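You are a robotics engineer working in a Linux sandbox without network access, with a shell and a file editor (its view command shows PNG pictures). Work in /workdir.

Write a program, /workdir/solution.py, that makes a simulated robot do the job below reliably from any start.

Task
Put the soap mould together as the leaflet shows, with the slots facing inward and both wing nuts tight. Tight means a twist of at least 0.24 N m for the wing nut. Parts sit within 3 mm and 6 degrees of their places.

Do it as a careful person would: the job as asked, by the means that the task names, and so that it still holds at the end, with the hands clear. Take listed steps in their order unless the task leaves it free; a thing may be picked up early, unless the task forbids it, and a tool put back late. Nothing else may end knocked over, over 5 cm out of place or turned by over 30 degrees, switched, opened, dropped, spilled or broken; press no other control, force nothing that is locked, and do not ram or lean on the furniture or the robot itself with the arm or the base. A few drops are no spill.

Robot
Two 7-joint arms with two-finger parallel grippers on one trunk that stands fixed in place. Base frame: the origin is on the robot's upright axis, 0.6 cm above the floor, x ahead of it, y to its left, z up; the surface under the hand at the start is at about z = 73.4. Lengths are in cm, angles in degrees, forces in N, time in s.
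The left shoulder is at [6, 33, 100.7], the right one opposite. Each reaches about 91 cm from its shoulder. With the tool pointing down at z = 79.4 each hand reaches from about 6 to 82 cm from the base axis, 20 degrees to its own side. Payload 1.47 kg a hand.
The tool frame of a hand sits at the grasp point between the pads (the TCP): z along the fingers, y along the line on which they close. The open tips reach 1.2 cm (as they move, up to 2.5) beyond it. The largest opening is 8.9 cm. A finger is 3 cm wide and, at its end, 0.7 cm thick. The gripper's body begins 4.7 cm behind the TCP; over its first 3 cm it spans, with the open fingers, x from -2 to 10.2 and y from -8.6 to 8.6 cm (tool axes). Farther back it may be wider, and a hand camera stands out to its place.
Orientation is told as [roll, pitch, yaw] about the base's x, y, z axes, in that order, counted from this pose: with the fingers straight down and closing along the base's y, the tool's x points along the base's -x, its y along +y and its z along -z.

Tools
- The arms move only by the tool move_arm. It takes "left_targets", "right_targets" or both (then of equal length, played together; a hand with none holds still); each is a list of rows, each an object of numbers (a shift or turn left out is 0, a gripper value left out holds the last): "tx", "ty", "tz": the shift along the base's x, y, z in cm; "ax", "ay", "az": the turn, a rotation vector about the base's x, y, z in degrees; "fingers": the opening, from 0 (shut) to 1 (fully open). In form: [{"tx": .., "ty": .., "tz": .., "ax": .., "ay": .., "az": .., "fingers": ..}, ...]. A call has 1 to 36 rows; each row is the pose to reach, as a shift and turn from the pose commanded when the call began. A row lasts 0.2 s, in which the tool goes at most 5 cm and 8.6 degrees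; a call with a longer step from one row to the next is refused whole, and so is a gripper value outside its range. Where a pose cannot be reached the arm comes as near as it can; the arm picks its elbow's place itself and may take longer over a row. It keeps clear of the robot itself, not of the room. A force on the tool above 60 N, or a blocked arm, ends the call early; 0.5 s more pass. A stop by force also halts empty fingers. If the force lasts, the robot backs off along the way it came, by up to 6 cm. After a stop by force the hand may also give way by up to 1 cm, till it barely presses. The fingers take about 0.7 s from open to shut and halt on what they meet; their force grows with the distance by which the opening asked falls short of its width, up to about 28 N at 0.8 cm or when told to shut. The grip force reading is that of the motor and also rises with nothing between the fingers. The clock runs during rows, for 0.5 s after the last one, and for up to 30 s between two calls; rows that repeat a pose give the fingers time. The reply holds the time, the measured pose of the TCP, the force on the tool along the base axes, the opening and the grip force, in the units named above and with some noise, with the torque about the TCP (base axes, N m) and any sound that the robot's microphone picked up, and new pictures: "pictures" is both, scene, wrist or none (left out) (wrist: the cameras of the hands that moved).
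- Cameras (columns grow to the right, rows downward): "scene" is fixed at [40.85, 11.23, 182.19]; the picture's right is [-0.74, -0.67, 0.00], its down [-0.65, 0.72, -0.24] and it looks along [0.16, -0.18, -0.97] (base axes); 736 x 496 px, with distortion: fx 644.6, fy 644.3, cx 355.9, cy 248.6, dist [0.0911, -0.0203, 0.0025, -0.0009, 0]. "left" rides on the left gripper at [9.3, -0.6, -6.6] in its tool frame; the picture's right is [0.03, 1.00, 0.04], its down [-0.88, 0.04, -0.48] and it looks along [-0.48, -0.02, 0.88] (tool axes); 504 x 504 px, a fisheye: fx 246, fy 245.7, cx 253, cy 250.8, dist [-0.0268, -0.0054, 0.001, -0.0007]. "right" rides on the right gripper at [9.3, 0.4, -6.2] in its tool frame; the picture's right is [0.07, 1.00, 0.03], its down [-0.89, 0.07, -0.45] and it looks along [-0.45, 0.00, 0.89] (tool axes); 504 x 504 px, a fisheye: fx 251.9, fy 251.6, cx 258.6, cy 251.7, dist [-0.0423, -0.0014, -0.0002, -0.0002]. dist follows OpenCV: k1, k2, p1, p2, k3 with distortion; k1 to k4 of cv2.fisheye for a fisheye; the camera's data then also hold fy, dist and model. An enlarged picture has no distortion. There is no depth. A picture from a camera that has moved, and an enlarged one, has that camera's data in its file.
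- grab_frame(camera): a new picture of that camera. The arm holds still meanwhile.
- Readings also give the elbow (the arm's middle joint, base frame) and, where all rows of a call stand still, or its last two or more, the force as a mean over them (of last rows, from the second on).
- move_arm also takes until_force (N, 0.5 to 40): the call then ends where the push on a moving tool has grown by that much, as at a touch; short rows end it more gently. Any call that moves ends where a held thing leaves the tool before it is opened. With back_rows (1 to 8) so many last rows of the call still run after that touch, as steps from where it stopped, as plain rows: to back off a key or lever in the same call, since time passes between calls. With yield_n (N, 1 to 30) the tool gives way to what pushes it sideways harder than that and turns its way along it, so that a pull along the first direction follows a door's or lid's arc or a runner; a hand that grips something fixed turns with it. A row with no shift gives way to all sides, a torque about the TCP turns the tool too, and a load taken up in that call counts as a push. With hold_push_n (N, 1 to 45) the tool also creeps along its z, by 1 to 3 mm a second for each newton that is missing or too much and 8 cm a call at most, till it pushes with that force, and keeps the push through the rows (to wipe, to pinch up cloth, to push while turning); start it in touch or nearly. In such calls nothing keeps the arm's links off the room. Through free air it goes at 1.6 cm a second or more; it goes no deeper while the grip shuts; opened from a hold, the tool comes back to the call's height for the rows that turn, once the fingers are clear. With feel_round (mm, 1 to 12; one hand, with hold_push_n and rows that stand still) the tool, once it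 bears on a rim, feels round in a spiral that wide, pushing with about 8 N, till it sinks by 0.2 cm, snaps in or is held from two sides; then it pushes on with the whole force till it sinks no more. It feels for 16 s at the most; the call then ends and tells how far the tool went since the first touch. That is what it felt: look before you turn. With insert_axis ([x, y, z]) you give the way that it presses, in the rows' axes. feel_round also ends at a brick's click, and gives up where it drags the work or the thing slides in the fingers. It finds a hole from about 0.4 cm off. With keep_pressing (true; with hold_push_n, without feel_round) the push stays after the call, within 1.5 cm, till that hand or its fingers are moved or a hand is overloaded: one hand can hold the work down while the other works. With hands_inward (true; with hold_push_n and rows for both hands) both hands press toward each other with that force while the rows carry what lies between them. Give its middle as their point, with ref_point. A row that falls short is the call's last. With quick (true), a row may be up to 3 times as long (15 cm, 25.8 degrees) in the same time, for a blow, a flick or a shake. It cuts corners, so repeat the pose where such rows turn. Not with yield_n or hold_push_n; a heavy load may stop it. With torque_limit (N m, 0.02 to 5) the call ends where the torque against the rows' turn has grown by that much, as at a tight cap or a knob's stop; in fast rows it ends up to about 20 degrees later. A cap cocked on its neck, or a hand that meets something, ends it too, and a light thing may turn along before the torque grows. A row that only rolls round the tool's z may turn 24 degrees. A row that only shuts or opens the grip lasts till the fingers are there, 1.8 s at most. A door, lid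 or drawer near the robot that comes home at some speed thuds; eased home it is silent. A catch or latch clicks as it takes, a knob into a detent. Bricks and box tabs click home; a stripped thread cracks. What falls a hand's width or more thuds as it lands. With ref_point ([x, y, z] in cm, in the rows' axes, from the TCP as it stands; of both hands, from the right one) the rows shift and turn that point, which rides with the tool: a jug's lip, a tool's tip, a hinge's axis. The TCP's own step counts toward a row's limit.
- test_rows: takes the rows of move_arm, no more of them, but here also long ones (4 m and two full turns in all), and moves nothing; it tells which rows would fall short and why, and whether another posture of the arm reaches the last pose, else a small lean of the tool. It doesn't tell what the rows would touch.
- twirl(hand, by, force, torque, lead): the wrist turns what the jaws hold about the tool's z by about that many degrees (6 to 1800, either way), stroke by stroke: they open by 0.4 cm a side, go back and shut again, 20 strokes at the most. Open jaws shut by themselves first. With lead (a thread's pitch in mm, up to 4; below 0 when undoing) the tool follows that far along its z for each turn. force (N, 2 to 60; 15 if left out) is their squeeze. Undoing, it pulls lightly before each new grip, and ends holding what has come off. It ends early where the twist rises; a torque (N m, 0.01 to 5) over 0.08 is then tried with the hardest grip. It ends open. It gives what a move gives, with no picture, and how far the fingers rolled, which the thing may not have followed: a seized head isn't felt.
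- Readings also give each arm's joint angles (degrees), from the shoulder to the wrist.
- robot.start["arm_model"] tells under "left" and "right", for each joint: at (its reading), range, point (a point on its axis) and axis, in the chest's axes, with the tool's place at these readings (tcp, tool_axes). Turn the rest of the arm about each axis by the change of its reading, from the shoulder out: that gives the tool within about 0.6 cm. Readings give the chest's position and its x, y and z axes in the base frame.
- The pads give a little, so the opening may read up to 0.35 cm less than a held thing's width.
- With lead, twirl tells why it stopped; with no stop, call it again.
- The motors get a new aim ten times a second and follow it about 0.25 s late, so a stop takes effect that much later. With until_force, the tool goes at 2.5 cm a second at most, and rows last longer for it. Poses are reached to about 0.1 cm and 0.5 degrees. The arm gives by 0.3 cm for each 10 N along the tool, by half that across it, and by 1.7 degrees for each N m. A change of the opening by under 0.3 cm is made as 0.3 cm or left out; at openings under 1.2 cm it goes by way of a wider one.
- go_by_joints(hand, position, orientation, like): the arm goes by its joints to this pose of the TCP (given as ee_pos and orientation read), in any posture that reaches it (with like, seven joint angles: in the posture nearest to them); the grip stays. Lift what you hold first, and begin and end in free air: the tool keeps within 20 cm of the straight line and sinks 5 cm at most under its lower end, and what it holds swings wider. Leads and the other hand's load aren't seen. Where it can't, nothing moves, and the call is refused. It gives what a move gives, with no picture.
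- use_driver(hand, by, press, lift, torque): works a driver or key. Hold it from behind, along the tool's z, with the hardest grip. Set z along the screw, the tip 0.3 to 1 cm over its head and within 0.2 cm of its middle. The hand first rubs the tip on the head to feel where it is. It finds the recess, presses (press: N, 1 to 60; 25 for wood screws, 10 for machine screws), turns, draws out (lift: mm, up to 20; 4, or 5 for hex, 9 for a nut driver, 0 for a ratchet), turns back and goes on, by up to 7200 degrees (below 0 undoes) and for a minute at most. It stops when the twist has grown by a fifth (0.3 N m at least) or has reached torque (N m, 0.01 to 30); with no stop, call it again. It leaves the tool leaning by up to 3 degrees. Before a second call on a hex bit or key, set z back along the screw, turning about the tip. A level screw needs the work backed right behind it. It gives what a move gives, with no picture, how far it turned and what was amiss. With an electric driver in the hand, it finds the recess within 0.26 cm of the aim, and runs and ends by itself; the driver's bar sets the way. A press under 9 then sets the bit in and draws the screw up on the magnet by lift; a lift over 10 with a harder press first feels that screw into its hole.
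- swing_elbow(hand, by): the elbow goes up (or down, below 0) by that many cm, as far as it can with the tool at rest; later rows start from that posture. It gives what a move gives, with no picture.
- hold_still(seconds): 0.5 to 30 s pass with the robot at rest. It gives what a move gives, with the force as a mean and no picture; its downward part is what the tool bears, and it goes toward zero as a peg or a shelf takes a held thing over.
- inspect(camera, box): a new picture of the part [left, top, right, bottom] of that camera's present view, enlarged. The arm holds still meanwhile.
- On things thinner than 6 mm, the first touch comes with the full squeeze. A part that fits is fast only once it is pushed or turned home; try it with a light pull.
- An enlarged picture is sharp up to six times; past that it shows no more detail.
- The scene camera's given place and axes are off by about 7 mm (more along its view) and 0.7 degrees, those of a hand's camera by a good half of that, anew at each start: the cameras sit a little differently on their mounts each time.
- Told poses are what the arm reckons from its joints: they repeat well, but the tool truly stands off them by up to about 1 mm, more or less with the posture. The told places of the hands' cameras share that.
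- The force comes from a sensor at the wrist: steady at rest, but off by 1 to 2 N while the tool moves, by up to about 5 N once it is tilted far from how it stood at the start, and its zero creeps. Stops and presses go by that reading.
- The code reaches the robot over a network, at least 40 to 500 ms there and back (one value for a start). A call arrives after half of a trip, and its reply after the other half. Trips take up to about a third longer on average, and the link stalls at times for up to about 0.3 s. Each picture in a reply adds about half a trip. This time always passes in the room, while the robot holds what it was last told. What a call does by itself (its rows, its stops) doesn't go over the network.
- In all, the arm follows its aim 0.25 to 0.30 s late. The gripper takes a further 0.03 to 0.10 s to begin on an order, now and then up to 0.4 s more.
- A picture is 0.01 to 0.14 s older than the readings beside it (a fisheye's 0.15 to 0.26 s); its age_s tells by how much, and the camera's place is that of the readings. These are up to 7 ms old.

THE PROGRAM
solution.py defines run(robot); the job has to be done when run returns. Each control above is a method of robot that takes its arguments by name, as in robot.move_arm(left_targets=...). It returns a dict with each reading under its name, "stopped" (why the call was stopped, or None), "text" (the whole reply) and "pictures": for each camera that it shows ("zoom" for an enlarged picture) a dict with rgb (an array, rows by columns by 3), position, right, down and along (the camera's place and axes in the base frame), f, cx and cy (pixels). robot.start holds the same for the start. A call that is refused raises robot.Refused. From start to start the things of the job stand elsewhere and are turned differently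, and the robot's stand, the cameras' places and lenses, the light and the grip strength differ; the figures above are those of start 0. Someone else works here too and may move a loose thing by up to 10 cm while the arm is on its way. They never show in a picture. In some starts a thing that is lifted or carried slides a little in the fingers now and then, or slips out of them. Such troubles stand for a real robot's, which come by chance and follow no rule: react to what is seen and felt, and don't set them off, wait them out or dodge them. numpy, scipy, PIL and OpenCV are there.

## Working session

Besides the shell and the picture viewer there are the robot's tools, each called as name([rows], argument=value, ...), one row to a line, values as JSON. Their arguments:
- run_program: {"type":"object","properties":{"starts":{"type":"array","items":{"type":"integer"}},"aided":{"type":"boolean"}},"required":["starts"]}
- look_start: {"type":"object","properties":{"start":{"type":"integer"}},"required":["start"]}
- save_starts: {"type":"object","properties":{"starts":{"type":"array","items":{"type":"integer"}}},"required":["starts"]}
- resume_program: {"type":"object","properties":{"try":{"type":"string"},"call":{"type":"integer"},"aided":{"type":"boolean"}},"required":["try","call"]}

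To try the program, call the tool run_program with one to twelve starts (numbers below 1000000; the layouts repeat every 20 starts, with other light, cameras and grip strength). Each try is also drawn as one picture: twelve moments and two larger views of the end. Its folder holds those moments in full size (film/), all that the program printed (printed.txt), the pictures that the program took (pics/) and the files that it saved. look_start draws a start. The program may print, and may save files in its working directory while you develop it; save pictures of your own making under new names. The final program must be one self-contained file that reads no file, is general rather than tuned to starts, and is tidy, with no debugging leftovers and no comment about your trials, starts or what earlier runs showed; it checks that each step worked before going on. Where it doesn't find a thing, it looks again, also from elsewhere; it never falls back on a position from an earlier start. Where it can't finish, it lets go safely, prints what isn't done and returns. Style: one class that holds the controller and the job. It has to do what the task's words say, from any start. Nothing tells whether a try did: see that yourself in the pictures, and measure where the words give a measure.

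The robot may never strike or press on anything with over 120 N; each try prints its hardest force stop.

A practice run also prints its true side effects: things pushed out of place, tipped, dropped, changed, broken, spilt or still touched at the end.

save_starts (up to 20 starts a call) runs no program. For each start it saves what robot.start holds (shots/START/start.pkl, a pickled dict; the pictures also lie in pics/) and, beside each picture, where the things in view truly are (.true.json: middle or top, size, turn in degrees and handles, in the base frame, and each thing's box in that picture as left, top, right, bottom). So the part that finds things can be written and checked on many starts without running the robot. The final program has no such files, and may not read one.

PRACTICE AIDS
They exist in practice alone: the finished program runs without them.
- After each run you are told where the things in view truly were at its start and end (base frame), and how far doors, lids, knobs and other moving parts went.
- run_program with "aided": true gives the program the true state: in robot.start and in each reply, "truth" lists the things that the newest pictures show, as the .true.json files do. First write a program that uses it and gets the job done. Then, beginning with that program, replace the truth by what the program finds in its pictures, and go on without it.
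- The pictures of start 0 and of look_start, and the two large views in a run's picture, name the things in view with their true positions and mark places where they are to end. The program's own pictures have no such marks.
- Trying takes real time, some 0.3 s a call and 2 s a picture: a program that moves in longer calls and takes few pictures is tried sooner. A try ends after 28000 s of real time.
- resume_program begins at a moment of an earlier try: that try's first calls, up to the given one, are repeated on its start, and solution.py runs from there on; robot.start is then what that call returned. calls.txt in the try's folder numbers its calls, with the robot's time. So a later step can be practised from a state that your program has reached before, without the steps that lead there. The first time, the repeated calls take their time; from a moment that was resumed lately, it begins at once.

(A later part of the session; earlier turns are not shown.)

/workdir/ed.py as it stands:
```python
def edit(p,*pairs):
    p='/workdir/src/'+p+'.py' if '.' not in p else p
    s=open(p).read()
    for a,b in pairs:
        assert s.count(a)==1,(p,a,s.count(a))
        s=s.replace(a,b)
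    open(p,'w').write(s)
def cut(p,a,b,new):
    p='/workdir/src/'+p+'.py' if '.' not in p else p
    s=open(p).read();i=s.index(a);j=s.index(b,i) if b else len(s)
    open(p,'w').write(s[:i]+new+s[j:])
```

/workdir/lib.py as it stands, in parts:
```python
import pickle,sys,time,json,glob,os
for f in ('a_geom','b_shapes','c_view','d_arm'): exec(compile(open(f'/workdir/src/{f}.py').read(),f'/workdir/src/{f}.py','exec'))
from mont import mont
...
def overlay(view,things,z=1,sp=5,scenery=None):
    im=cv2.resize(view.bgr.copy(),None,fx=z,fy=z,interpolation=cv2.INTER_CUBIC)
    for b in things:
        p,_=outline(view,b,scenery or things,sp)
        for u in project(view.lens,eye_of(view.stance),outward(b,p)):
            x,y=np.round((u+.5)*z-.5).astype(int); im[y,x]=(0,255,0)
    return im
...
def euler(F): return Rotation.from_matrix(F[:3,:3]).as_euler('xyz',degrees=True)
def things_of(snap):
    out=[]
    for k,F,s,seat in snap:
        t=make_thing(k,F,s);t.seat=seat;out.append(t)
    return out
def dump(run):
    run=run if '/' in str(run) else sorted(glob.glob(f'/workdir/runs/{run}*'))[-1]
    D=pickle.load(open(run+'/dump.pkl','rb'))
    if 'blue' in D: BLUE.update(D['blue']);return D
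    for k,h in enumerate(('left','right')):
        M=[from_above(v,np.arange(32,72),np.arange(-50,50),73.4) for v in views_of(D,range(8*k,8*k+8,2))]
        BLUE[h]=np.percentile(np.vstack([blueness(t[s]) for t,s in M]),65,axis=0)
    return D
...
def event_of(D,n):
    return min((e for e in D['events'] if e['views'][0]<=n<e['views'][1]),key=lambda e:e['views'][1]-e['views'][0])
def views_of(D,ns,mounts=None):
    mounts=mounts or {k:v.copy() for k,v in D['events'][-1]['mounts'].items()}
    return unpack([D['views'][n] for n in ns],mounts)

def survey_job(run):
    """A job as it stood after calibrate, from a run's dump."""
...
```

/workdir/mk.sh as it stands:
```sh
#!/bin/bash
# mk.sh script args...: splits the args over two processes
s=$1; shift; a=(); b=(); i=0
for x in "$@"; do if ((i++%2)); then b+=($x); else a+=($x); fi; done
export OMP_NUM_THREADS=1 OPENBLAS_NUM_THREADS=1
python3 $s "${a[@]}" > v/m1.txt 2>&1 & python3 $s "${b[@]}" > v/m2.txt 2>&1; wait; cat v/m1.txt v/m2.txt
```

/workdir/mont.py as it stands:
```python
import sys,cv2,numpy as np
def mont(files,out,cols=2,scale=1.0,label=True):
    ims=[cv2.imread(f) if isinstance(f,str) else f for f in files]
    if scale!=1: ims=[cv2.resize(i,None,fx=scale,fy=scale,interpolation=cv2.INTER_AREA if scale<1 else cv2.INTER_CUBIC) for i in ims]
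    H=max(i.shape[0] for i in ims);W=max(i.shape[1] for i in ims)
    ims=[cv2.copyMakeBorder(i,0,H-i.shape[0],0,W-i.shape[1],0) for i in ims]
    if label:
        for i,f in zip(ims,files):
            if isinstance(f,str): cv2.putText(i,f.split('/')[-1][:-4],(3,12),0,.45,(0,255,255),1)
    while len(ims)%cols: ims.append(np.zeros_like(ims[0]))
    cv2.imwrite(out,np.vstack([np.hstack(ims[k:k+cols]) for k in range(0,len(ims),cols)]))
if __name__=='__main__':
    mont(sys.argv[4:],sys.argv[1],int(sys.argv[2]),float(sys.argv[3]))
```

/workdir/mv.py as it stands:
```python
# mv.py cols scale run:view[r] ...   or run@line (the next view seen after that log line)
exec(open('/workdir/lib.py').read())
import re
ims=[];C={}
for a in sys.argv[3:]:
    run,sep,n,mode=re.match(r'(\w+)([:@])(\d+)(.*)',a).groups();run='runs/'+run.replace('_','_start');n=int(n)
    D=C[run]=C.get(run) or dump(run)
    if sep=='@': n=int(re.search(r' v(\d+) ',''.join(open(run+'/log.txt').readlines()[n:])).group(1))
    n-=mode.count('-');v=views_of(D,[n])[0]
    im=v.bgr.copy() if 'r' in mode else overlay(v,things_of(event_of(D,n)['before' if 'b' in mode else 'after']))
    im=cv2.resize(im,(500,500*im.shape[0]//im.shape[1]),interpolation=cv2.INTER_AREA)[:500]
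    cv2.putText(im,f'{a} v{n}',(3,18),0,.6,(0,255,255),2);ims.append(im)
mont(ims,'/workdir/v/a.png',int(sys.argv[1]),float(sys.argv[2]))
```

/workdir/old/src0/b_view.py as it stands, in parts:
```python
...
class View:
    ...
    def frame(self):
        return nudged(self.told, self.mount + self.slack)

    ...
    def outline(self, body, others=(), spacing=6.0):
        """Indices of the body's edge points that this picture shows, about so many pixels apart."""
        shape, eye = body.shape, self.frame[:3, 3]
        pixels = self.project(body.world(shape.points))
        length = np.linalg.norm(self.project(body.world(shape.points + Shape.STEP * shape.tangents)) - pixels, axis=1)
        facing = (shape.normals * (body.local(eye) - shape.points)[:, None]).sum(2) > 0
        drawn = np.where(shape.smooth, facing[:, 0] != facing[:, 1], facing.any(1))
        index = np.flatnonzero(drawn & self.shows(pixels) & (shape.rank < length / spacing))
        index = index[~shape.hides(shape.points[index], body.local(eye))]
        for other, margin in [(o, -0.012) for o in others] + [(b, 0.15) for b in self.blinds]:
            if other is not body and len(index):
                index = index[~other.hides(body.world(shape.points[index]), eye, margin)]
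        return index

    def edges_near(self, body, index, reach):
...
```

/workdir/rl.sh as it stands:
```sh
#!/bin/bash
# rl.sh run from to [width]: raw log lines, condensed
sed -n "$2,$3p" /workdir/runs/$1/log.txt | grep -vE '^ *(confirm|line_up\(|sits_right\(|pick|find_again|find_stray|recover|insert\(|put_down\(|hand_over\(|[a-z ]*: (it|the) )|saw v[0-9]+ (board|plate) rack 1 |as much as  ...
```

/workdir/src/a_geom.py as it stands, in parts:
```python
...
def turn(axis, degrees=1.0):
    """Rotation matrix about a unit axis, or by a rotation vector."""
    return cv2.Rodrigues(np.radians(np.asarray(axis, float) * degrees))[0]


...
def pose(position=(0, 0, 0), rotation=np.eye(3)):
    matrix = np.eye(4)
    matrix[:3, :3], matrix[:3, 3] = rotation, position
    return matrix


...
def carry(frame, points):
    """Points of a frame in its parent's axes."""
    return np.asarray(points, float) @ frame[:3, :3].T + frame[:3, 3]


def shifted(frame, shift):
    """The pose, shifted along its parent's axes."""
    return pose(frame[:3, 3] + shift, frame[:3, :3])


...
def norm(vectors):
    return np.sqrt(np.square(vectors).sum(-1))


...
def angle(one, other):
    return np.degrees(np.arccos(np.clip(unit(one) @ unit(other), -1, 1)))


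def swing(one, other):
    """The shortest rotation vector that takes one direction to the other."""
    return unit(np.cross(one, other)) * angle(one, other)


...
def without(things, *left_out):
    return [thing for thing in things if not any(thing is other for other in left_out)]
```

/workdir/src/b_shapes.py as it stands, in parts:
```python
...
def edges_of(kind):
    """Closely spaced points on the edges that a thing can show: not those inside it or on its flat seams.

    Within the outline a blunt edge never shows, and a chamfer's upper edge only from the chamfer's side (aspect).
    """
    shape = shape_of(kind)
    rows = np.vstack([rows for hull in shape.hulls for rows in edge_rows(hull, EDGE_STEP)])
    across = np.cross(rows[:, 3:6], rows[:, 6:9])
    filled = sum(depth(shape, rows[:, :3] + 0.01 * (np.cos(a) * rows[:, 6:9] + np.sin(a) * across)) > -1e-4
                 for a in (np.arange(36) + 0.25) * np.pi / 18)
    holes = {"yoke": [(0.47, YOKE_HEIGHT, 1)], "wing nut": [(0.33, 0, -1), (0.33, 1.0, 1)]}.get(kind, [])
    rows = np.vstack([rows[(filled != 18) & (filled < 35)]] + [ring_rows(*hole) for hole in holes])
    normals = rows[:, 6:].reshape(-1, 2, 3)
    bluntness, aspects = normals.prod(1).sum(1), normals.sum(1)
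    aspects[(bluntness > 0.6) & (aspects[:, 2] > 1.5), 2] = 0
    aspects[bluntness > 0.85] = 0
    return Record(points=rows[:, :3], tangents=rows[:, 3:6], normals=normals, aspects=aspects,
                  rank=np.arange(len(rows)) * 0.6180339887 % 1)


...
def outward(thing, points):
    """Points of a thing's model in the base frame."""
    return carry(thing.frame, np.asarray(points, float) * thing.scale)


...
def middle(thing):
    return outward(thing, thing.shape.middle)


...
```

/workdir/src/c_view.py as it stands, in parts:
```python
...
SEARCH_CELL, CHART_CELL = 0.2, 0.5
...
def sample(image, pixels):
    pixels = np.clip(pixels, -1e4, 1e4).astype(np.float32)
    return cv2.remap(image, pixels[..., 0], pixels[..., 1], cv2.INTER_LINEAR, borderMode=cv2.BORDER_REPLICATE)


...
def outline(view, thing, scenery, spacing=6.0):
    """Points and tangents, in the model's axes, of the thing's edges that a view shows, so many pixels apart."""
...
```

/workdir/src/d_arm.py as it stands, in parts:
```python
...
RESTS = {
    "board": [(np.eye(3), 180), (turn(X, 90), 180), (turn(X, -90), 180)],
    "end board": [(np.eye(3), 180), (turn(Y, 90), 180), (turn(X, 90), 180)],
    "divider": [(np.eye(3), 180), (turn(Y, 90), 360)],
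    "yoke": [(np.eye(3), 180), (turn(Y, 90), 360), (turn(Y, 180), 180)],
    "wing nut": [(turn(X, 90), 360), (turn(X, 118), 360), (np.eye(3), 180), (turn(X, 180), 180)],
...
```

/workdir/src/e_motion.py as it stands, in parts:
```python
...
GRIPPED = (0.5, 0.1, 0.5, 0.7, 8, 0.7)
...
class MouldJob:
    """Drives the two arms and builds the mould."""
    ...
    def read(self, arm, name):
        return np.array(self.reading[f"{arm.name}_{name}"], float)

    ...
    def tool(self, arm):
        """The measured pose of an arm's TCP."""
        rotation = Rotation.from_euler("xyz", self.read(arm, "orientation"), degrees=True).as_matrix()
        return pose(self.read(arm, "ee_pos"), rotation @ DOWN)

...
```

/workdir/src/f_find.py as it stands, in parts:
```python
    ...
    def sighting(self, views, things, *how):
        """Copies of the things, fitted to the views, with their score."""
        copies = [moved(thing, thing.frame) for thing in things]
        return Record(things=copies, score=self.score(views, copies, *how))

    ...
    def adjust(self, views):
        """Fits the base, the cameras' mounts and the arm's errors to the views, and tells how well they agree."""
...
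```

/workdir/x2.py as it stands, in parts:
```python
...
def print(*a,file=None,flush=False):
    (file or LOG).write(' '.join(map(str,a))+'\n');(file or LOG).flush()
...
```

View /workdir/v/a.png

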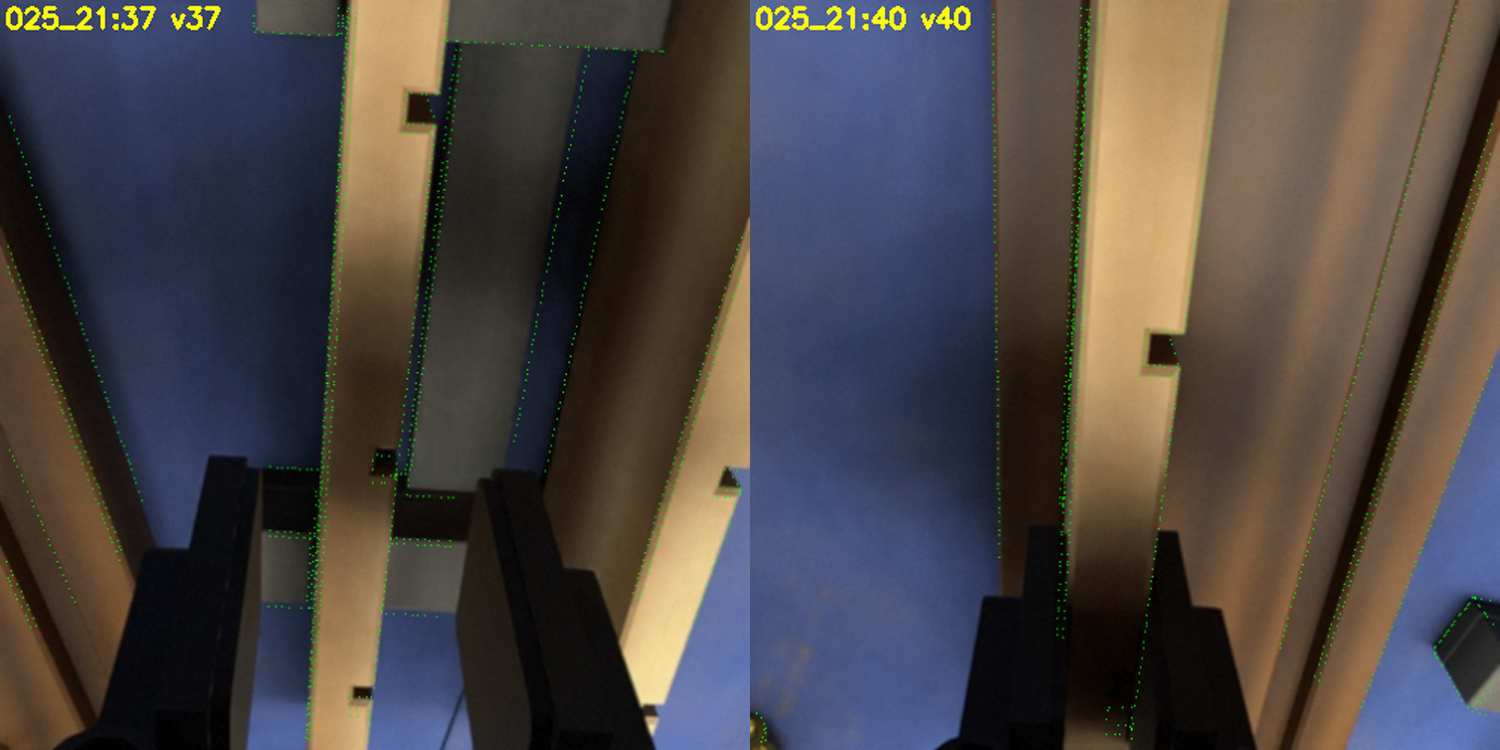

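```bash
cd /workdir && sed -n 1,215p src/c_view.py
```

```text
# ---------------------------------------------------------------- pictures

MOUNT_SPREAD = np.array([0.4, 0.4, 0.4, 0.45, 0.45, 0.45])
STANCE_SPREAD = np.array([0.04, 0.04, 0.04, 0.06, 0.06, 0.06])
SEARCH_CELL, CHART_CELL = 0.2, 0.5


def camera_pose(picture):
    u, _, vt = np.linalg.svd(np.c_[picture["right"], picture["down"], picture["along"]])
    return pose(picture["position"], u @ vt)


def make_lens(picture):
    return Record(size=np.array(np.shape(picture["rgb"])[1::-1]), centre=np.array([picture["cx"], picture["cy"]]),
                  focal=np.array([picture["f"], picture.get("fy", picture["f"])]),
                  fisheye=picture["dist"] if picture.get("model") == "fisheye" else None)


def make_stance(told, rig, blinds):
    """Where a hand's camera stood: its told pose, the arm's error there, and what blocked its sight."""
    return Record(told=told, mount=rig.mount, blue=rig.blue, slack=np.zeros(6), blinds=blinds)


def make_view(picture, stance):
    rgb = np.asarray(picture["rgb"], np.float32)
    return Record(lens=make_lens(picture), stance=stance, tones=np.log(cv2.GaussianBlur(rgb, (0, 0), 0.7) + 25))


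def stances_of(views):
    return list({id(view.stance): view.stance for view in views}.values())


def eye_of(stance):
    return nudged(stance.told, stance.mount + stance.slack)


def project(lens, eye, points):
    """Pixels of points in the base frame, for a camera at that pose."""
    local = (points - eye[:3, 3]) @ eye[:3, :3]
    if lens.fisheye is None:
        gain = 1 / np.maximum(local[..., 2], 1e-3)
    else:
        radius = np.maximum(norm(local[..., :2]), 1e-9)
        theta = np.minimum(np.arctan2(radius, local[..., 2]), 1.3)
        gain = theta * np.polyval(np.r_[lens.fisheye[::-1], 1], theta ** 2) / radius
    return local[..., :2] * gain[..., None] * lens.focal + lens.centre


def shows(lens, pixels):
    inside = ((pixels > 4) & (pixels < lens.size - 5)).all(-1)
    return inside if lens.fisheye is None else inside & (norm(pixels - lens.centre) < 0.48 * lens.size[0])


def box_round(lens, eye, points):
    """The box of a fisheye picture whose undistorted enlargement just holds the points."""
    local = carry(inverse(eye), points)
    flat = (local[:, :2] / np.maximum(local[:, 2:], 1e-3)).clip(-1.1, 1.1)
    centre, half = (flat.min(0) + flat.max(0)) / 2, max(0.53 * np.ptp(flat, axis=0).max(), 0.17)
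    square = np.array([(*(centre + offset), 1) for offset in product(both(half), repeat=2)])
    pixels = project(lens, np.eye(4), square).clip(0, lens.size - 1)
    return [float(edge) for edge in (max(pixels[:2, 0]), max(pixels[::2, 1]), min(pixels[2:, 0]), min(pixels[1::2, 1]))]


def sample(image, pixels):
    pixels = np.clip(pixels, -1e4, 1e4).astype(np.float32)
    return cv2.remap(image, pixels[..., 0], pixels[..., 1], cv2.INTER_LINEAR, borderMode=cv2.BORDER_REPLICATE)


def facing(thing, eye):
    """Which of a thing's edge points would be drawn as seen from a point, were nothing in the way."""
    edges = edges_of(thing.kind)
    rays = inward(thing, eye) - edges.points
    faces = (edges.normals * rays[:, None]).sum(2) > 0
    return np.where(faces.all(1), (edges.aspects * rays).sum(1) > 0, faces.any(1))


def outline(view, thing, scenery, spacing=6.0):
    """Points and tangents, in the model's axes, of the thing's edges that a view shows, so many pixels apart."""
    edges, eye = edges_of(thing.kind), eye_of(view.stance)
    index = np.flatnonzero(facing(thing, eye[:3, 3]))
    pixels = project(view.lens, eye, outward(thing, edges.points[index]))
    ahead = project(view.lens, eye, outward(thing, edges.points[index] + EDGE_STEP * edges.tangents[index]))
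    index = index[shows(view.lens, pixels) & (edges.rank[index] < norm(ahead - pixels) / spacing)]
    screens = [(other, -0.012) for other in [thing] + without(scenery, thing)]
    for other, margin in screens + [(blind, 0.1) for blind in view.stance.blinds]:
        if len(index):
            index = index[~hides(other, outward(thing, edges.points[index]), eye[:3, 3], margin)]
    return edges.points[index], edges.tangents[index]


def parallax(view, thing, frame):
    """How far, across the lines of sight, a thing's corners would seem to move if it took another pose."""
    eye, places = eye_of(view.stance)[:3, 3], corners([thing])
    return norm(np.cross(corners([moved(thing, frame)]) - places, unit(places - eye))).mean()


def make_match(view, thing, scenery, doubt):
    """The picture edges that lie near a thing's edges, which may be off by about so many cm."""
    points, tangents = outline(view, thing, scenery)
    if not len(points):
        return None
    eye, places = eye_of(view.stance), outward(thing, points)
    pixels = project(view.lens, eye, places)
    along = unit(project(view.lens, eye, outward(thing, points + 0.01 * tangents)) - pixels)
    normals = along[:, ::-1] * [1, -1]
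    sigma = np.clip(doubt * view.lens.focal[0] / np.median(norm(places - eye[:3, 3])), 0.9, 40)
    offsets = np.arange(-int(2.5 * sigma) - 4, int(2.5 * sigma) + 5)
    lines = pixels[:, None] + offsets[:, None] * normals[:, None]
    profiles = np.array([sample(view.tones, lines + k * along[:, None]) for k in (-3, -1.5, 0, 1.5, 3)])
    slopes = gaussian_filter1d(profiles, 0.7, axis=2, order=1, mode="nearest")
    slope, drift = norm(slopes.mean(0)), norm(slopes[0] + slopes[1] - slopes[3] - slopes[4]) / 4
    before, here, after = slope[:, :-2], slope[:, 1:-1], slope[:, 2:]
    peaks = np.where((here >= before) & (here > after), here - 0.5 * drift[:, 1:-1], 0).clip(0)
    tops = offsets[1:-1] + np.clip(0.5 * (before - after) / np.minimum(before - 2 * here + after, -1e-9), -0.5, 0.5)
    best = np.argsort(-peaks, axis=1)[:, :6]
    peaks = np.take_along_axis(peaks, best, 1)
    return Record(view=view, thing=thing, points=points, pixels=pixels, normals=normals, sigma=sigma,
                  offsets=np.take_along_axis(tops, best, 1), strengths=peaks ** 2 / (peaks ** 2 + 0.05 ** 2))


def residuals(match, eye):
    """For a match's points: their places, how far off their picture edges they are, weights and gradients."""
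    places = outward(match.thing, match.points)
    probes = project(match.view.lens, eye, places + 1e-3 * np.eye(4, 3, -1)[:, None])
    probes = ((probes - match.pixels) * match.normals).sum(2)
    errors = probes[0][:, None] - match.offsets
    votes = match.strengths * np.exp(-0.5 * (errors / match.sigma) ** 2)
    total, match.support, match.gradients = votes.sum(1), votes.max(1), (probes[1:] - probes[0]).T / 1e-3
    weights = total / (total + 0.3) / (2 * match.sigma) ** 2
    return places, (votes * errors).sum(1) / (total + 1e-9), weights, match.gradients


def support_of(matches):
    """From 0 to 1: how well edges are borne out, on the whole and across the direction in which they are least."""
    ways = np.vstack([np.eye(3)] + [unit(match.gradients) for match in matches])
    support = np.concatenate([np.zeros(3)] + [match.support for match in matches])
    support[:3] = support.mean()
    least = np.linalg.eigvals(np.linalg.solve(ways.T @ ways, ways.T @ (ways * support[:, None]))).real.min()
    return np.sqrt(support.mean() * max(least, 0)) * min(1, len(support) / 30)


def leverage(frame, places, gradients):
    """How residuals change with a step of the frame that their points ride on."""
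    gradients, arms = gradients @ frame[:3, :3], (places - frame[:3, 3]) @ frame[:3, :3]
    return np.c_[gradients, np.radians(np.cross(arms, gradients))]


def group(things, spread, frame=None):
    """Things that move as one, by about this spread of shifts and turns along the frame's axes."""
    frame = pose(middle(things[0])) if frame is None else frame
    return Record(things=things, spread=np.asarray(spread, float), frame=frame, step=np.zeros(6))


def fit(views, groups, scenery, doubt, cameras=(), rescale=False):
    """Moves the groups till their edges lie on the views' edges, and tells how well they then do.

    Corrections of cameras, given with their spreads, are found along with that, and the things' size, if asked.
    """
    stances, growth = stances_of(views), np.zeros(1)
    unknowns = [(each.step, each.spread) for each in groups] + list(cameras) + [(growth, [0.05])] * rescale
    slots = {id(values): 6 * k + np.arange(len(values)) for k, (values, _) in enumerate(unknowns)}
    prior = np.concatenate([spread for _, spread in unknowns]) ** -2.0
    things = [(thing, each) for each in groups for thing in each.things]
    scenery = without(scenery, *(thing for thing, _ in things)) + [thing for thing, _ in things]
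    for sigma in np.geomspace(doubt, 0.02, 2 + int(np.log(doubt / 0.02) / 0.6)):
        matches = [(make_match(view, thing, scenery, sigma), each) for view in views for thing, each in things]
        matches = [(match, each) for match, each in matches if match]
        for _ in range(5):
            normal, pull = np.diag(prior), prior * np.concatenate([values for values, _ in unknowns])
            eyes = {id(stance): eye_of(stance) for stance in stances}
            for match, each in matches:
                stance = match.view.stance
                places, errors, weights, gradients = residuals(match, eyes[id(stance)])
                of_eye = -leverage(eyes[id(stance)], places, gradients)
                of_size = (gradients * (places - each.frame[:3, 3])).sum(1, keepdims=True)
                parts = [(slots[id(values)], columns) for values, columns in
                         ((each.step, leverage(each.frame, places, gradients)), (stance.mount, of_eye),
                          (stance.slack, of_eye), (growth, of_size)) if id(values) in slots]
                index, jacobian = np.concatenate([p[0] for p in parts]), np.hstack([p[1] for p in parts])
                normal[np.ix_(index, index)] += jacobian.T @ (jacobian * weights[:, None])
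                pull[index] += jacobian.T @ (weights * errors)
            steps = -1.3 * np.linalg.solve(normal, pull)
            for values, _ in unknowns:
                values += steps[slots[id(values)]]
            factor = 1 + steps[-1] if rescale else 1
            for each in groups:
                before, each.frame = inverse(each.frame), nudged(each.frame, steps[slots[id(each.step)]])
                for thing in each.things:
                    local = before @ thing.frame
                    thing.frame = each.frame @ pose(local[:3, 3] * factor, local[:3, :3])
                    thing.scale *= factor
    return support_of([match for match, _ in matches])


def from_above(view, xs, ys, height):
    """The view's tones on a level grid, and which cells it shows."""
    grid = np.stack(np.meshgrid(xs, ys, [height], indexing="ij"), -1)[:, :, 0]
    pixels = project(view.lens, eye_of(view.stance), grid)
    return sample(view.tones, pixels), shows(view.lens, pixels)


def edge_maps(view, xs, ys, height):
    """For twelve directions: how much each cell of a level grid looks like an edge across that direction."""
    tones, shown = from_above(view, xs, ys, height)
    tones = cv2.GaussianBlur(tones, (0, 0), 0.6)
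    dx, dy = np.gradient(tones, axis=(0, 1))
    xx, xy, yy = (cv2.GaussianBlur((a * b).sum(2), (0, 0), 0.8) for a, b in ((dx, dx), (dx, dy), (dy, dy)))
    sharpness = np.hypot(xx - yy, 2 * xy)
    strength, direction = shown * sharpness / (xx + yy + 0.06 ** 2), np.arctan2(2 * xy, xx - yy)
    return np.array([strength * np.cos(direction - k * np.pi / 6).clip(0) ** 2 for k in range(12)], np.float32)


def standing_out(maps):
    return np.array([each - 0.7 * cv2.blur(each, (13, 13)) for each in maps])
```

```bash
cd /workdir && cat > bench.py <<'E'
# refits recorded close views from the true place; prints mean and spread of the errors per kind
exec(open('/workdir/lib.py').read())
if os.environ.get('PATCH'): exec(open(os.environ['PATCH']).read())
from collections import defaultdict
R=defaultdict(list)
for run in sorted(sum([glob.glob(f'/workdir/runs/{a}*') for a in sys.argv[1:]],[])):
    D=dump(run)
    for e in D['events']:
        if e['name'] not in('line_up','confirm') or e['views'][0]==e['views'][1]: continue
        ns=list(range(*e['views']));h=D['views'][ns[0]]['hand'];sid=max(D['views'][n]['sid'] for n in ns if D['views'][n]['hand']==h)
        ns=[n for n in ns if D['views'][n]['sid']==sid];last=D['views'][ns[-1]];T=[t for t in last.get('truth') or [] if 'centre' in t]
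        if not T: continue
        things=things_of(e['after']);tool=last['tool']
        part=min((t for t in things if t.kind in RESTS and t.seat is None),key=lambda t:norm(middle(t)-carry(tool,(2 if e['name']=='line_up' else 6)*Z)))
        t=min(T,key=lambda t:norm(t['centre']-middle(part)))
        if norm(t['centre']-middle(part))>1.2: continue
        j=MouldJob.__new__(MouldJob);j.things=without(things,part);j.screens=[];V=views_of(D,ns)
        part.frame=shifted(part.frame,t['centre']-middle(part))
        if e['name']=='line_up': s=j.sighting(V,[part],GRIPPED,.2,tool@pose(1.5*Z))
        else: s=j.sighting(V,[part],(1,1,.5,.5,.5,8),.2)
        d=(middle(s.things[0])-t['centre']);up=s.things[0].frame[:3,2]
        R[e['name'][:4],part.kind].append([*(d@tool[:3,:2]),d[2],angle(up,Z)-t.get('tilt',0) if up[2]>.9 else 0,s.score])
for k in sorted(R):
    a=np.array(R[k]);print(f'{k[0]} {k[1]:10}{len(a):3} mean',a.mean(0).round(2),'sd',a.std(0).round(2),'max',np.abs(a[:,:4]).max(0).round(2),'min',a[:,4].min().round(2))
E
cat > /tmp/p1.py <<'E'
import inspect
_s=open('/workdir/src/c_view.py').read();_s=_s[_s.index('def make_match'):_s.index('def residuals')]
_s=_s.replace("profiles = np.array([sample(view.tones, lines + k * along[:, None]) for k in (-3, -1.5, 0, 1.5, 3)])","profiles = np.exp(GAM*np.array([sample(view.tones, lines + k * along[:, None]) for k in (-3, -1.5, 0, 1.5, 3)]))")
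_s=_s.replace("slope, drift = norm(slopes.mean(0)), norm(slopes[0] + slopes[1] - slopes[3] - slopes[4]) / 4","slope, slopes = norm(slopes.mean(0)), slopes / profiles / GAM\n    contrast = norm(slopes.mean(0)) - norm(slopes[0] + slopes[1] - slopes[3] - slopes[4]) / 8")
_s=_s.replace("here - 0.5 * drift[:, 1:-1]","contrast[:, 1:-1]")
GAM=float(os.environ.get('GAM',1));exec(_s)
E
export OMP_NUM_THREADS=1; (python3 bench.py 025 > v/b0.txt 2>&1 & PATCH=/tmp/p1.py python3 bench.py 025 > v/b1.txt 2>&1; wait); cat v/b0.txt; echo; cat v/b1.txt
```

```text
conf board      27 mean [0.05 0.02 0.1  0.57 0.61] sd [0.08 0.06 0.11 0.23 0.13] max [0.24 0.14 0.39 1.2 ] min 0.36
conf divider    37 mean [-0.03  0.02 -0.04  0.23  0.65] sd [0.08 0.05 0.07 0.17 0.1 ] max [0.27 0.13 0.24 0.79] min 0.28
conf end board  24 mean [0.11 0.01 0.1  0.35 0.59] sd [0.07 0.06 0.07 0.29 0.06] max [0.27 0.14 0.24 1.35] min 0.47
conf wing nut   72 mean [-0.01  0.02  0.03  0.32  0.65] sd [0.06 0.05 0.05 0.35 0.06] max [0.13 0.18 0.14 1.06] min 0.52
conf yoke       28 mean [0.01 0.03 0.08 0.49 0.64] sd [0.05 0.05 0.07 0.28 0.09] max [0.15 0.13 0.2  1.09] min 0.33
line board      37 mean [ 0.16 -0.    0.22  0.21  0.59] sd [0.2  0.07 0.28 1.14 0.12] max [0.6  0.19 0.81 4.  ] min 0.38
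line divider    36 mean [0.13 0.01 0.4  1.57 0.77] sd [0.07 0.05 0.09 0.51 0.03] max [0.38 0.15 0.74 2.49] min 0.66
line end board  24 mean [-0.13  0.02 -0.07  0.39  0.61] sd [0.07 0.05 0.06 0.52 0.06] max [0.24 0.11 0.26 1.43] min 0.42
line wing nut   27 mean [-0.04  0.03 -0.02 -0.29  0.74] sd [0.05 0.05 0.06 0.53 0.03] max [0.15 0.16 0.14 0.97] min 0.66
line yoke       28 mean [0.   0.04 0.05 0.   0.62] sd [0.06 0.03 0.08 0.44 0.09] max [0.15 0.11 0.19 0.84] min 0.41

conf board      27 mean [0.   0.02 0.04 0.43 0.68] sd [0.06 0.06 0.07 0.17 0.09] max [0.12 0.13 0.19 0.84] min 0.44
conf divider    37 mean [-0.06  0.02 -0.08  0.23  0.7 ] sd [0.06 0.05 0.05 0.15 0.11] max [0.3  0.12 0.27 0.72] min 0.28
conf end board  24 mean [0.05 0.01 0.04 0.41 0.59] sd [0.06 0.06 0.06 0.28 0.06] max [0.22 0.13 0.2  1.38] min 0.48
conf wing nut   72 mean [0.   0.02 0.04 0.35 0.66] sd [0.07 0.05 0.06 0.38 0.05] max [0.16 0.17 0.19 1.06] min 0.53
conf yoke       28 mean [0.01 0.03 0.07 0.45 0.64] sd [0.05 0.05 0.06 0.27 0.07] max [0.15 0.12 0.19 1.01] min 0.48
line board      37 mean [ 0.15 -0.    0.18  0.17  0.62] sd [0.21 0.07 0.26 1.1  0.12] max [0.57 0.19 0.7  3.31] min 0.4
line divider    36 mean [0.08 0.01 0.31 1.36 0.81] sd [0.05 0.05 0.04 0.47 0.03] max [0.18 0.14 0.41 1.99] min 0.72
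line end board  24 mean [-0.14  0.02 -0.09  0.38  0.63] sd [0.07 0.04 0.08 0.52 0.07] max [0.25 0.1  0.35 1.41] min 0.41
line wing nut   27 mean [-0.02  0.03 -0.   -0.26  0.74] sd [0.05 0.05 0.06 0.51 0.03] max [0.15 0.17 0.11 0.93] min 0.66
line yoke       28 mean [ 0.    0.04  0.04 -0.01  0.62] sd [0.05 0.03 0.07 0.47 0.08] max [0.13 0.1  0.16 0.84] min 0.42
```

```bash
cd /workdir && cat > t5.py <<'E'
exec(open('/workdir/lib.py').read());exec(open('/tmp/p1.py').read())
run,n=sys.argv[1],int(sys.argv[2])
D=dump('runs/'+run);e=event_of(D,n);things=things_of(e['after']);last=D['views'][n];tool=last['tool'];V=views_of(D,[n-1,n])
part=min((t for t in things if t.kind in RESTS and t.seat is None),key=lambda t:norm(middle(t)-carry(tool,2*Z)))
t=min((t for t in last['truth'] if 'centre' in t),key=lambda t:norm(t['centre']-middle(part)));print({k:t[k] for k in('centre','size','tilt','yaw')},part.scale)
part.frame=pose(part.frame[:3,3],turn(swing(part.frame[:3,2],Z))@part.frame[:3,:3]);part.frame=shifted(part.frame,t['centre']-middle(part))
j=MouldJob.__new__(MouldJob);j.things=without(things,part);j.screens=[]
for W in (V[:1],V[1:],V):
    s=j.sighting(W,[part],GRIPPED,.2,tool@pose(1.5*Z));print(s.score,middle(s.things[0])-t['centre'],euler(s.things[0].frame))
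x0,y0,x1,y1=map(int,sys.argv[3:7]);z=4
ims=[im[y0*z:y1*z,x0*z:x1*z] for im in(overlay(V[0],[],z),overlay(V[0],[part],z,2),overlay(V[0],s.things,z,2))]
cv2.imwrite('v/a.png',np.hstack(ims))
E
python3 t5.py 025_start21 40 205 0 305 340
```

```text
{'centre': [48.5, -5.4, 80.2], 'size': [30.0, 1.2, 5.8], 'tilt': 0, 'yaw': -77.0} 0.9870244872973759
0.6120437004287277 [-0.059  0.24   0.408] [  0.59    1.997 -76.536]
0.604102514123283 [-0.091  0.195  0.515] [  0.318   1.111 -76.765]
0.5757834893889459 [-0.06   0.211  0.478] [  0.641   1.382 -76.625]
```

View /workdir/v/a.png

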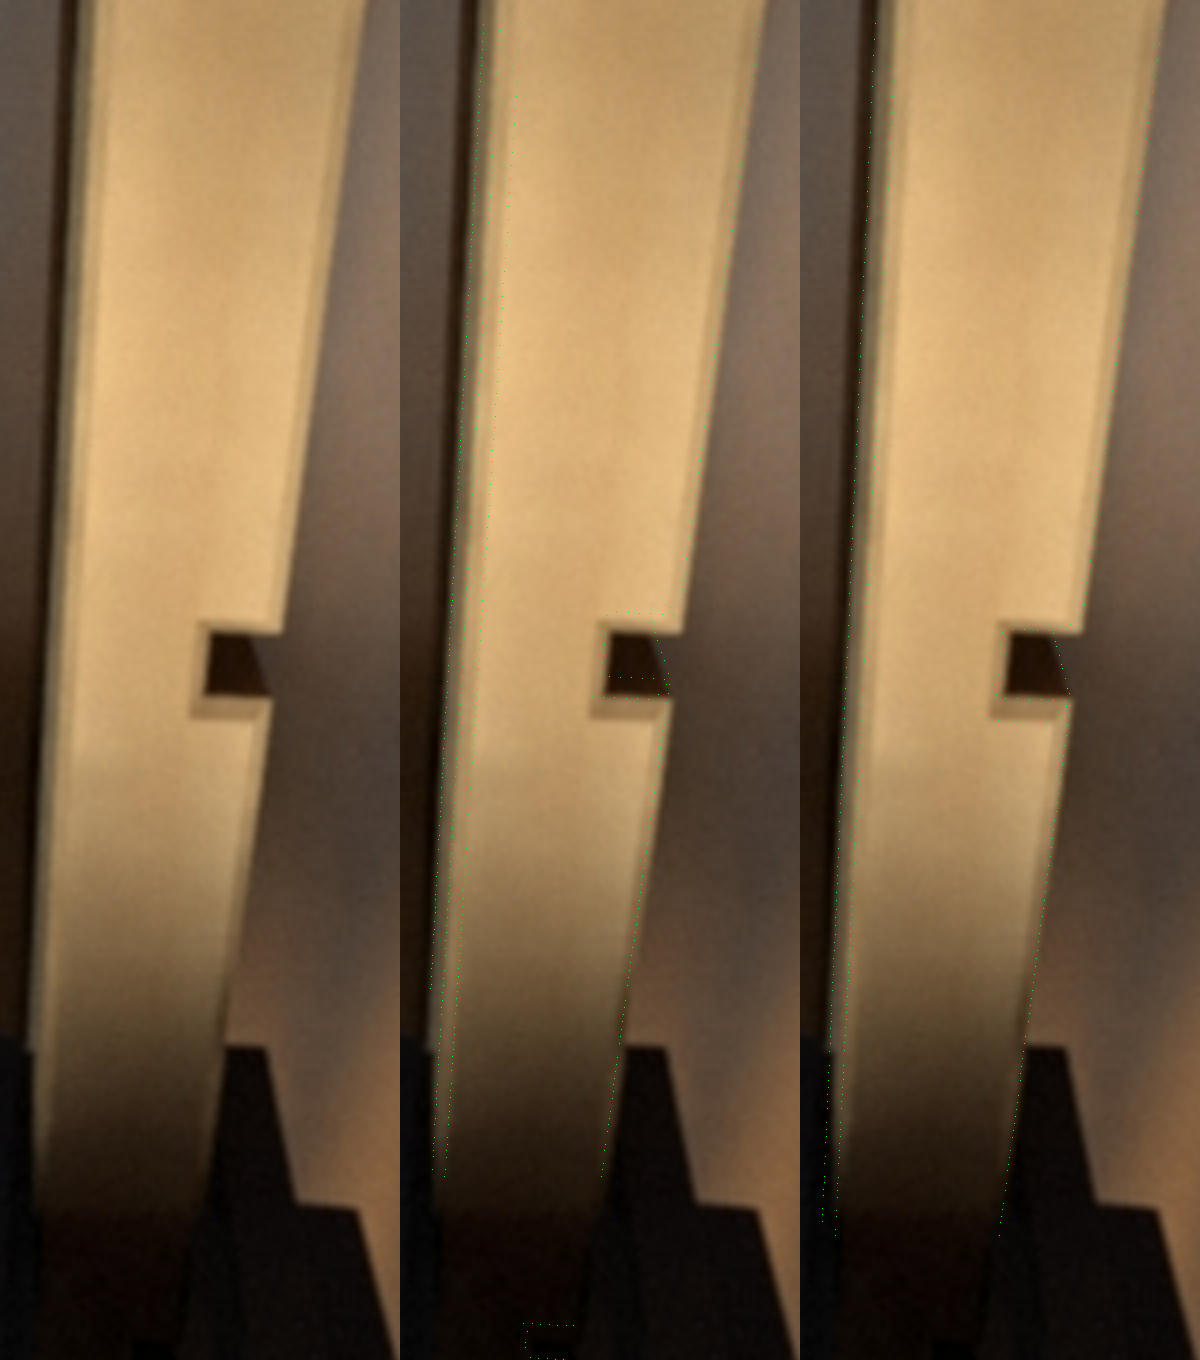

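```bash
cd /workdir && grep -n "outline(\|make_match(\|residuals(" src/*.py | cut -c1-160; sed -n '/^def solidity/,/^def /p;/^def face_slots/,/^def /p' src/c_view.py; cat > /tmp/e.py <<'E'
exec(open('/workdir/ed.py').read())
edit('b_shapes',('''                  rank=np.arange(len(rows)) * 0.6180339887 % 1)''','''                  rank=np.arange(len(rows)) * 0.6180339887 % 1,
                  lines=np.unique(rows[:, 3:].round(3) + 0.0, axis=0, return_inverse=True)[1].ravel())'''))
edit('c_view',('''    """Points and tangents, in the model's axes, of the thing's edges that a view shows, so many pixels apart."""''','''    """Which of the thing's edge points a view shows, so many pixels apart."""'''),
('''    return edges.points[index], edges.tangents[index]
''','''    return index
'''),
('''    """The picture edges that lie near a thing's edges, which may be off by about so many cm."""
    points, tangents = outline(view, thing, scenery)
    if not len(points):
        return None
''','''    """The picture edges that lie near a thing's edges, which may be off by about so many cm.

    The points of one edge share their errors, so each counts the less the more of them there are.
    """
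    edges, index = edges_of(thing.kind), outline(view, thing, scenery)
    if not len(index):
        return None
    points, tangents = edges.points[index], edges.tangents[index]
    shares = 1 / (0.5 + np.bincount(edges.lines[index])[edges.lines[index]] / N0)
'''),
("profiles = np.array([sample(","profiles = np.exp([sample("),
('''    slope, drift = norm(slopes.mean(0)), norm(slopes[0] + slopes[1] - slopes[3] - slopes[4]) / 4
''','''    slope, contrasts = norm(slopes.mean(0)), slopes / profiles
    contrast = norm(contrasts.mean(0)) - norm(contrasts[:2].mean(0) - contrasts[3:].mean(0)) / 4
'''),("here - 0.5 * drift[:, 1:-1]","contrast[:, 1:-1]"),
("normals=normals, sigma=sigma,","normals=normals, sigma=sigma, shares=shares,"),
("weights = total / (total + 0.3)","weights = match.shares * total / (total + 0.3)"),
("SEARCH_CELL, CHART_CELL = 0.2, 0.5\n","SEARCH_CELL, CHART_CELL = 0.2, 0.5\nN0 = 8\n"))
edit('/workdir/lib.py',("p,_=outline(view,b,scenery or things,sp)","p=edges_of(b.kind).points[outline(view,b,scenery or things,sp)]"))
edit('/workdir/bench.py',("ns=[n for n in ns if D['views'][n]['sid']==sid];last=D['views'][ns[-1]]","ns=[n for n in ns if D['views'][n]['sid']==sid];last=D['views'][ns[-1]]"),("if os.environ.get('PATCH'): exec(open(os.environ['PATCH']).read())","exec(os.environ.get('PATCH',''))"))
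E
python3 /tmp/e.py; export OMP_NUM_THREADS=1; (PATCH="N0=4" python3 bench.py 025 > v/b0.txt 2>&1 & PATCH="N0=16" python3 bench.py 025 > v/b1.txt 2>&1; wait); cat v/b0.txt; echo; cat v/b1.txt
```

```text
src/c_view.py:77:def outline(view, thing, scenery, spacing=6.0):
src/c_view.py:97:def make_match(view, thing, scenery, doubt):
src/c_view.py:99:    points, tangents = outline(view, thing, scenery)
src/c_view.py:121:def residuals(match, eye):
src/c_view.py:166:        matches = [(make_match(view, thing, scenery, sigma), each) for view in views for thing, each in things]
src/c_view.py:173:                places, errors, weights, gradients = residuals(match, eyes[id(stance)])
src/c_view.py:221:        points = outward(thing, outline(view, thing, things, 0.1)[0])
def solidity(views, things, scenery):
    """The share of the things' bodies in place of which the views show no table."""
    points = np.vstack([outward(thing, filling_of(thing.kind)) for thing in things])
    seen = np.concatenate([~is_table(view, tones[shown]) for view in views
                           for tones, shown in [tones_at(view, points, without(scenery, *things))]])
    return seen.sum() / max(1, len(seen))


def face_slots(views, board, scenery):
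def face_slots(views, board, scenery):
    """Turns a board's model round if the views show the slots' notches on its other side."""
    slots = np.array([0, *both(DIVIDER_X), *both(END_X)])
    points = [(x + aside, y, BOARD_HEIGHT) for y, aside, x in product(both(0.4), (0, -1.1, 1.1), slots)]
    contrast = np.zeros(2)
    for view in views:
        tones, shown = tones_at(view, outward(board, points), without(scenery, board))
        tones = tones.reshape(2, 3, -1, 3)
        contrast += norm(tones[:, :1] - tones[:, 1:]).min(1) @ shown.reshape(6, -1).all(0)
    if contrast[0] > contrast[1]:
        board.frame = board.frame @ pose(rotation=turn(Z, 180))


def morphed(mask, operation, size):
conf board      27 mean [-0.01  0.02  0.02  0.37  0.69] sd [0.06 0.06 0.06 0.14 0.06] max [0.15 0.13 0.12 0.86] min 0.59
conf divider    37 mean [-0.07  0.02 -0.1   0.2   0.72] sd [0.05 0.05 0.04 0.12 0.05] max [0.16 0.13 0.19 0.61] min 0.63
conf end board  24 mean [0.03 0.01 0.02 0.37 0.59] sd [0.08 0.06 0.07 0.33 0.06] max [0.26 0.13 0.16 1.71] min 0.47
conf wing nut   72 mean [-0.    0.02  0.03  0.33  0.65] sd [0.07 0.05 0.05 0.35 0.06] max [0.16 0.17 0.19 0.98] min 0.52
conf yoke       28 mean [0.01 0.02 0.08 0.48 0.63] sd [0.05 0.05 0.06 0.27 0.07] max [0.14 0.12 0.2  0.97] min 0.47
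line board      37 mean [-0.02  0.01  0.02  0.09  0.65] sd [0.05 0.05 0.07 0.43 0.1 ] max [0.1  0.17 0.18 1.03] min 0.46
line divider    36 mean [0.03 0.01 0.22 1.12 0.8 ] sd [0.06 0.05 0.11 0.48 0.04] max [0.13 0.13 0.32 1.79] min 0.71
line end board  24 mean [-0.14  0.02 -0.08  0.35  0.63] sd [0.11 0.05 0.09 0.57 0.06] max [0.26 0.11 0.19 1.8 ] min 0.49
line wing nut   27 mean [-0.03  0.03 -0.02 -0.28  0.73] sd [0.05 0.05 0.06 0.54 0.03] max [0.15 0.16 0.12 0.94] min 0.65
line yoke       28 mean [ 0.01  0.04  0.05 -0.05  0.6 ] sd [0.06 0.03 0.08 0.44 0.1 ] max [0.24 0.1  0.31 0.91] min 0.34

conf board      27 mean [-0.01  0.02  0.02  0.38  0.7 ] sd [0.06 0.06 0.06 0.15 0.07] max [0.14 0.13 0.13 0.82] min 0.57
conf divider    37 mean [-0.07  0.02 -0.1   0.22  0.71] sd [0.05 0.06 0.04 0.13 0.09] max [0.18 0.14 0.2  0.59] min 0.28
conf end board  24 mean [0.06 0.01 0.04 0.36 0.59] sd [0.07 0.06 0.07 0.33 0.05] max [0.23 0.13 0.21 1.61] min 0.48
conf wing nut   72 mean [0.   0.02 0.03 0.36 0.66] sd [0.07 0.05 0.06 0.39 0.06] max [0.16 0.17 0.2  1.11] min 0.54
conf yoke       28 mean [0.02 0.02 0.08 0.52 0.64] sd [0.05 0.05 0.07 0.29 0.06] max [0.15 0.12 0.21 1.07] min 0.48
line board      37 mean [-0.02  0.01  0.02  0.09  0.65] sd [0.05 0.05 0.07 0.44 0.11] max [0.1  0.17 0.18 1.06] min 0.48
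line divider    36 mean [0.05 0.01 0.26 1.23 0.81] sd [0.06 0.05 0.1  0.49 0.05] max [0.15 0.13 0.36 1.84] min 0.7
line end board  24 mean [-0.13  0.02 -0.07  0.3   0.64] sd [0.11 0.05 0.09 0.57 0.06] max [0.26 0.13 0.18 1.82] min 0.5
line wing nut   27 mean [-0.03  0.03 -0.01 -0.26  0.74] sd [0.05 0.05 0.06 0.51 0.03] max [0.14 0.16 0.11 0.96] min 0.66
line yoke       28 mean [ 0.01  0.04  0.05 -0.    0.61] sd [0.07 0.03 0.09 0.45 0.09] max [0.26 0.11 0.33 0.82] min 0.41
```

```bash
cd /workdir && cat > /tmp/e.py <<'E'
exec(open('/workdir/ed.py').read())
edit('c_view',("outward(thing, outline(view, thing, things, 0.1)[0])","outward(thing, edges_of(thing.kind).points[outline(view, thing, things, 0.1)])"),("N0 = 8\n",""),("/ N0)","/ 8)"))
E
python3 /tmp/e.py; cat > t6.py <<'E'
exec(open('/workdir/lib.py').read())
for run in sorted(sum([glob.glob(f'/workdir/runs/{a}*') for a in sys.argv[1:]],[])):
    j,D=survey_job(run);e=next(e for e in D['events'] if e['name']=='calibrate');M={k:v.copy() for k,v in e['mounts'].items()}
    V=views_of(D,list(range(*e['views']))+list(range(0,16,2)),M);j.arms=[Record(mount=m) for m in M.values()]
    t=next(t for v in D['views'] for t in v.get('truth') or [] if t['name']=='mould base');tz,ts=t['foot_top_z'][0],t['size'][0]/33
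    a=(j.table-tz,100*(j.scale-ts));s=j.adjust(V);print(run[-10:],np.round(a,2),np.round((j.table-tz,100*(j.scale-ts),s),2),(M['left']-e['mounts']['left']).round(2))
E
./mk.sh t6.py 025_start2 025_start[35]; ./rl.sh 025_start24 130 165 130; grep -n "sit right" runs/025_start21/log.txt; python3 mv.py 3 0.9 025_24:84 025_24:83 025_24:93 025_21:172 025_21:175 025_21:176
```

```text
25_start21 [ 0.05 -0.09] [ 0.05 -0.1   0.74] [-0.02 -0.02  0.02 -0.    0.02  0.02]
25_start22 [-0.12  0.05] [-0.12  0.04  0.67] [-0.02 -0.03  0.03 -0.01  0.02  0.  ]
25_start24 [-0.02  0.17] [-0.02  0.17  0.74] [-0.03 -0.03  0.02 -0.02  0.05  0.  ]
25_start25 [-0.    0.13] [-0.    0.03  0.68] [-0.03 -0.02  0.03 -0.    0.04  0.02]
25_start27 [0.03 0.2 ] [0.03 0.22 0.68] [-0.02 -0.02  0.01 -0.02  0.03  0.  ]
25_start29 [-0.05  0.31] [-0.05  0.31  0.7 ] [-0.01 -0.03  0.03 -0.02  0.01 -0.  ]
25_start33 [-0.02  0.  ] [-0.02 -0.03  0.69] [-0.01 -0.03  0.02 -0.03  0.02 -0.02]
25_start34 [ 0.01 -0.19] [ 0.01 -0.21  0.72] [-0.02 -0.02  0.02 -0.01  0.02 -0.  ]
25_start35 [-0.06  0.03] [-0.06  0.03  0.79] [-0.02 -0.02  0.03 -0.02  0.03  0.  ]
25_start39 [-0.03 -0.03] [-0.03 -0.12  0.68] [-0.02 -0.06  0.03 -0.06  0.03  0.03]
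25_start53 [0.05 0.1 ] [0.05 0.04 0.75] [ 0.01 -0.02  0.03 -0.02 -0.01 -0.01]
25_start54 [-0.02 -0.09] [-0.02 -0.07  0.76] [-0.01 -0.02  0.   -0.01  0.01  0.01]
! 246 stopped in row 5 (left hand): the held thing left the tool
MISHAP it slipped out of the fingers
saw v79 base 5 .57/1 moved [.01 -.01 -.11] [-.1 .2 .1] TRUE [-.06 .03 .11]
saw v79 plate rack 3 .69/1 moved [.03 -.03 -.05] [-.1 -.1 .1] TRUE [-.09 -.03 .09]
saw v79 divider 1 .75/10 moved [.01 . -6.48] [-.4 -.1 -.2] TRUE [-.09 -.04 -.02]
choose -> [divider<[54.01 24.17 75.17][-.3 -.5 74.8]> plan(left w0 pt[. . 6.] at<[53.96 24.11 82.82][-.5 . 164.8]> to<[43.97 -3.21
saw v81 divider 1 .67/1 moved [-.07 .05 -.01] [. -. .3] TRUE [-.02 .01 -.]
set_fingers -> .28 
saw v84 base 5 .39/3 moved [-.02 .06 -.16] [-.2 -.1 -.2] TRUE [.02 .05 .17]
saw v85 divider 1 .63/2 moved [.01 .01 -.08] [-.3 .1 -.] TRUE [.1 -. .09]
play short <[44.04 -3.32 84.08][-.3 -.3 170.4]> at <[44.04 -3.36 84.39][-.2 -.4 170.7]> [.2 .3 1.1] [22.2 21.1 23.1 112.8 -10.8 48
lower -> .106 entry 5.02 short -.20 F [.2 .3 1.1] off [.01 .04] [-.06 -.1 -.32]
set_fingers -> 1.08 
saw v87 base 6 .51/3 moved [-.01 -.07 -.02] [.1 -.1 .1] TRUE [-.06 .08 .02]
seated? [v86 v87 v88] .68 [-.04 . .01] [-.2 -. .4] TRUE [-.05 -. .03]
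sits_right -> True 
place(divider) t=612 call=287
choose -> [divider<[55.09 27.93 75.12][-.1 -.1 74.9]> plan(left w0 pt[. . 6.] at<[55.08 27.92 82.77][-.1 . 164.9]> to<[42.98 -8.91
saw v90 plate rack 3 .63/1 moved [-.03 .07 -.] [.2 -.2 -.2] TRUE [-.01 -.02 .05]
set_fingers -> .28 
```

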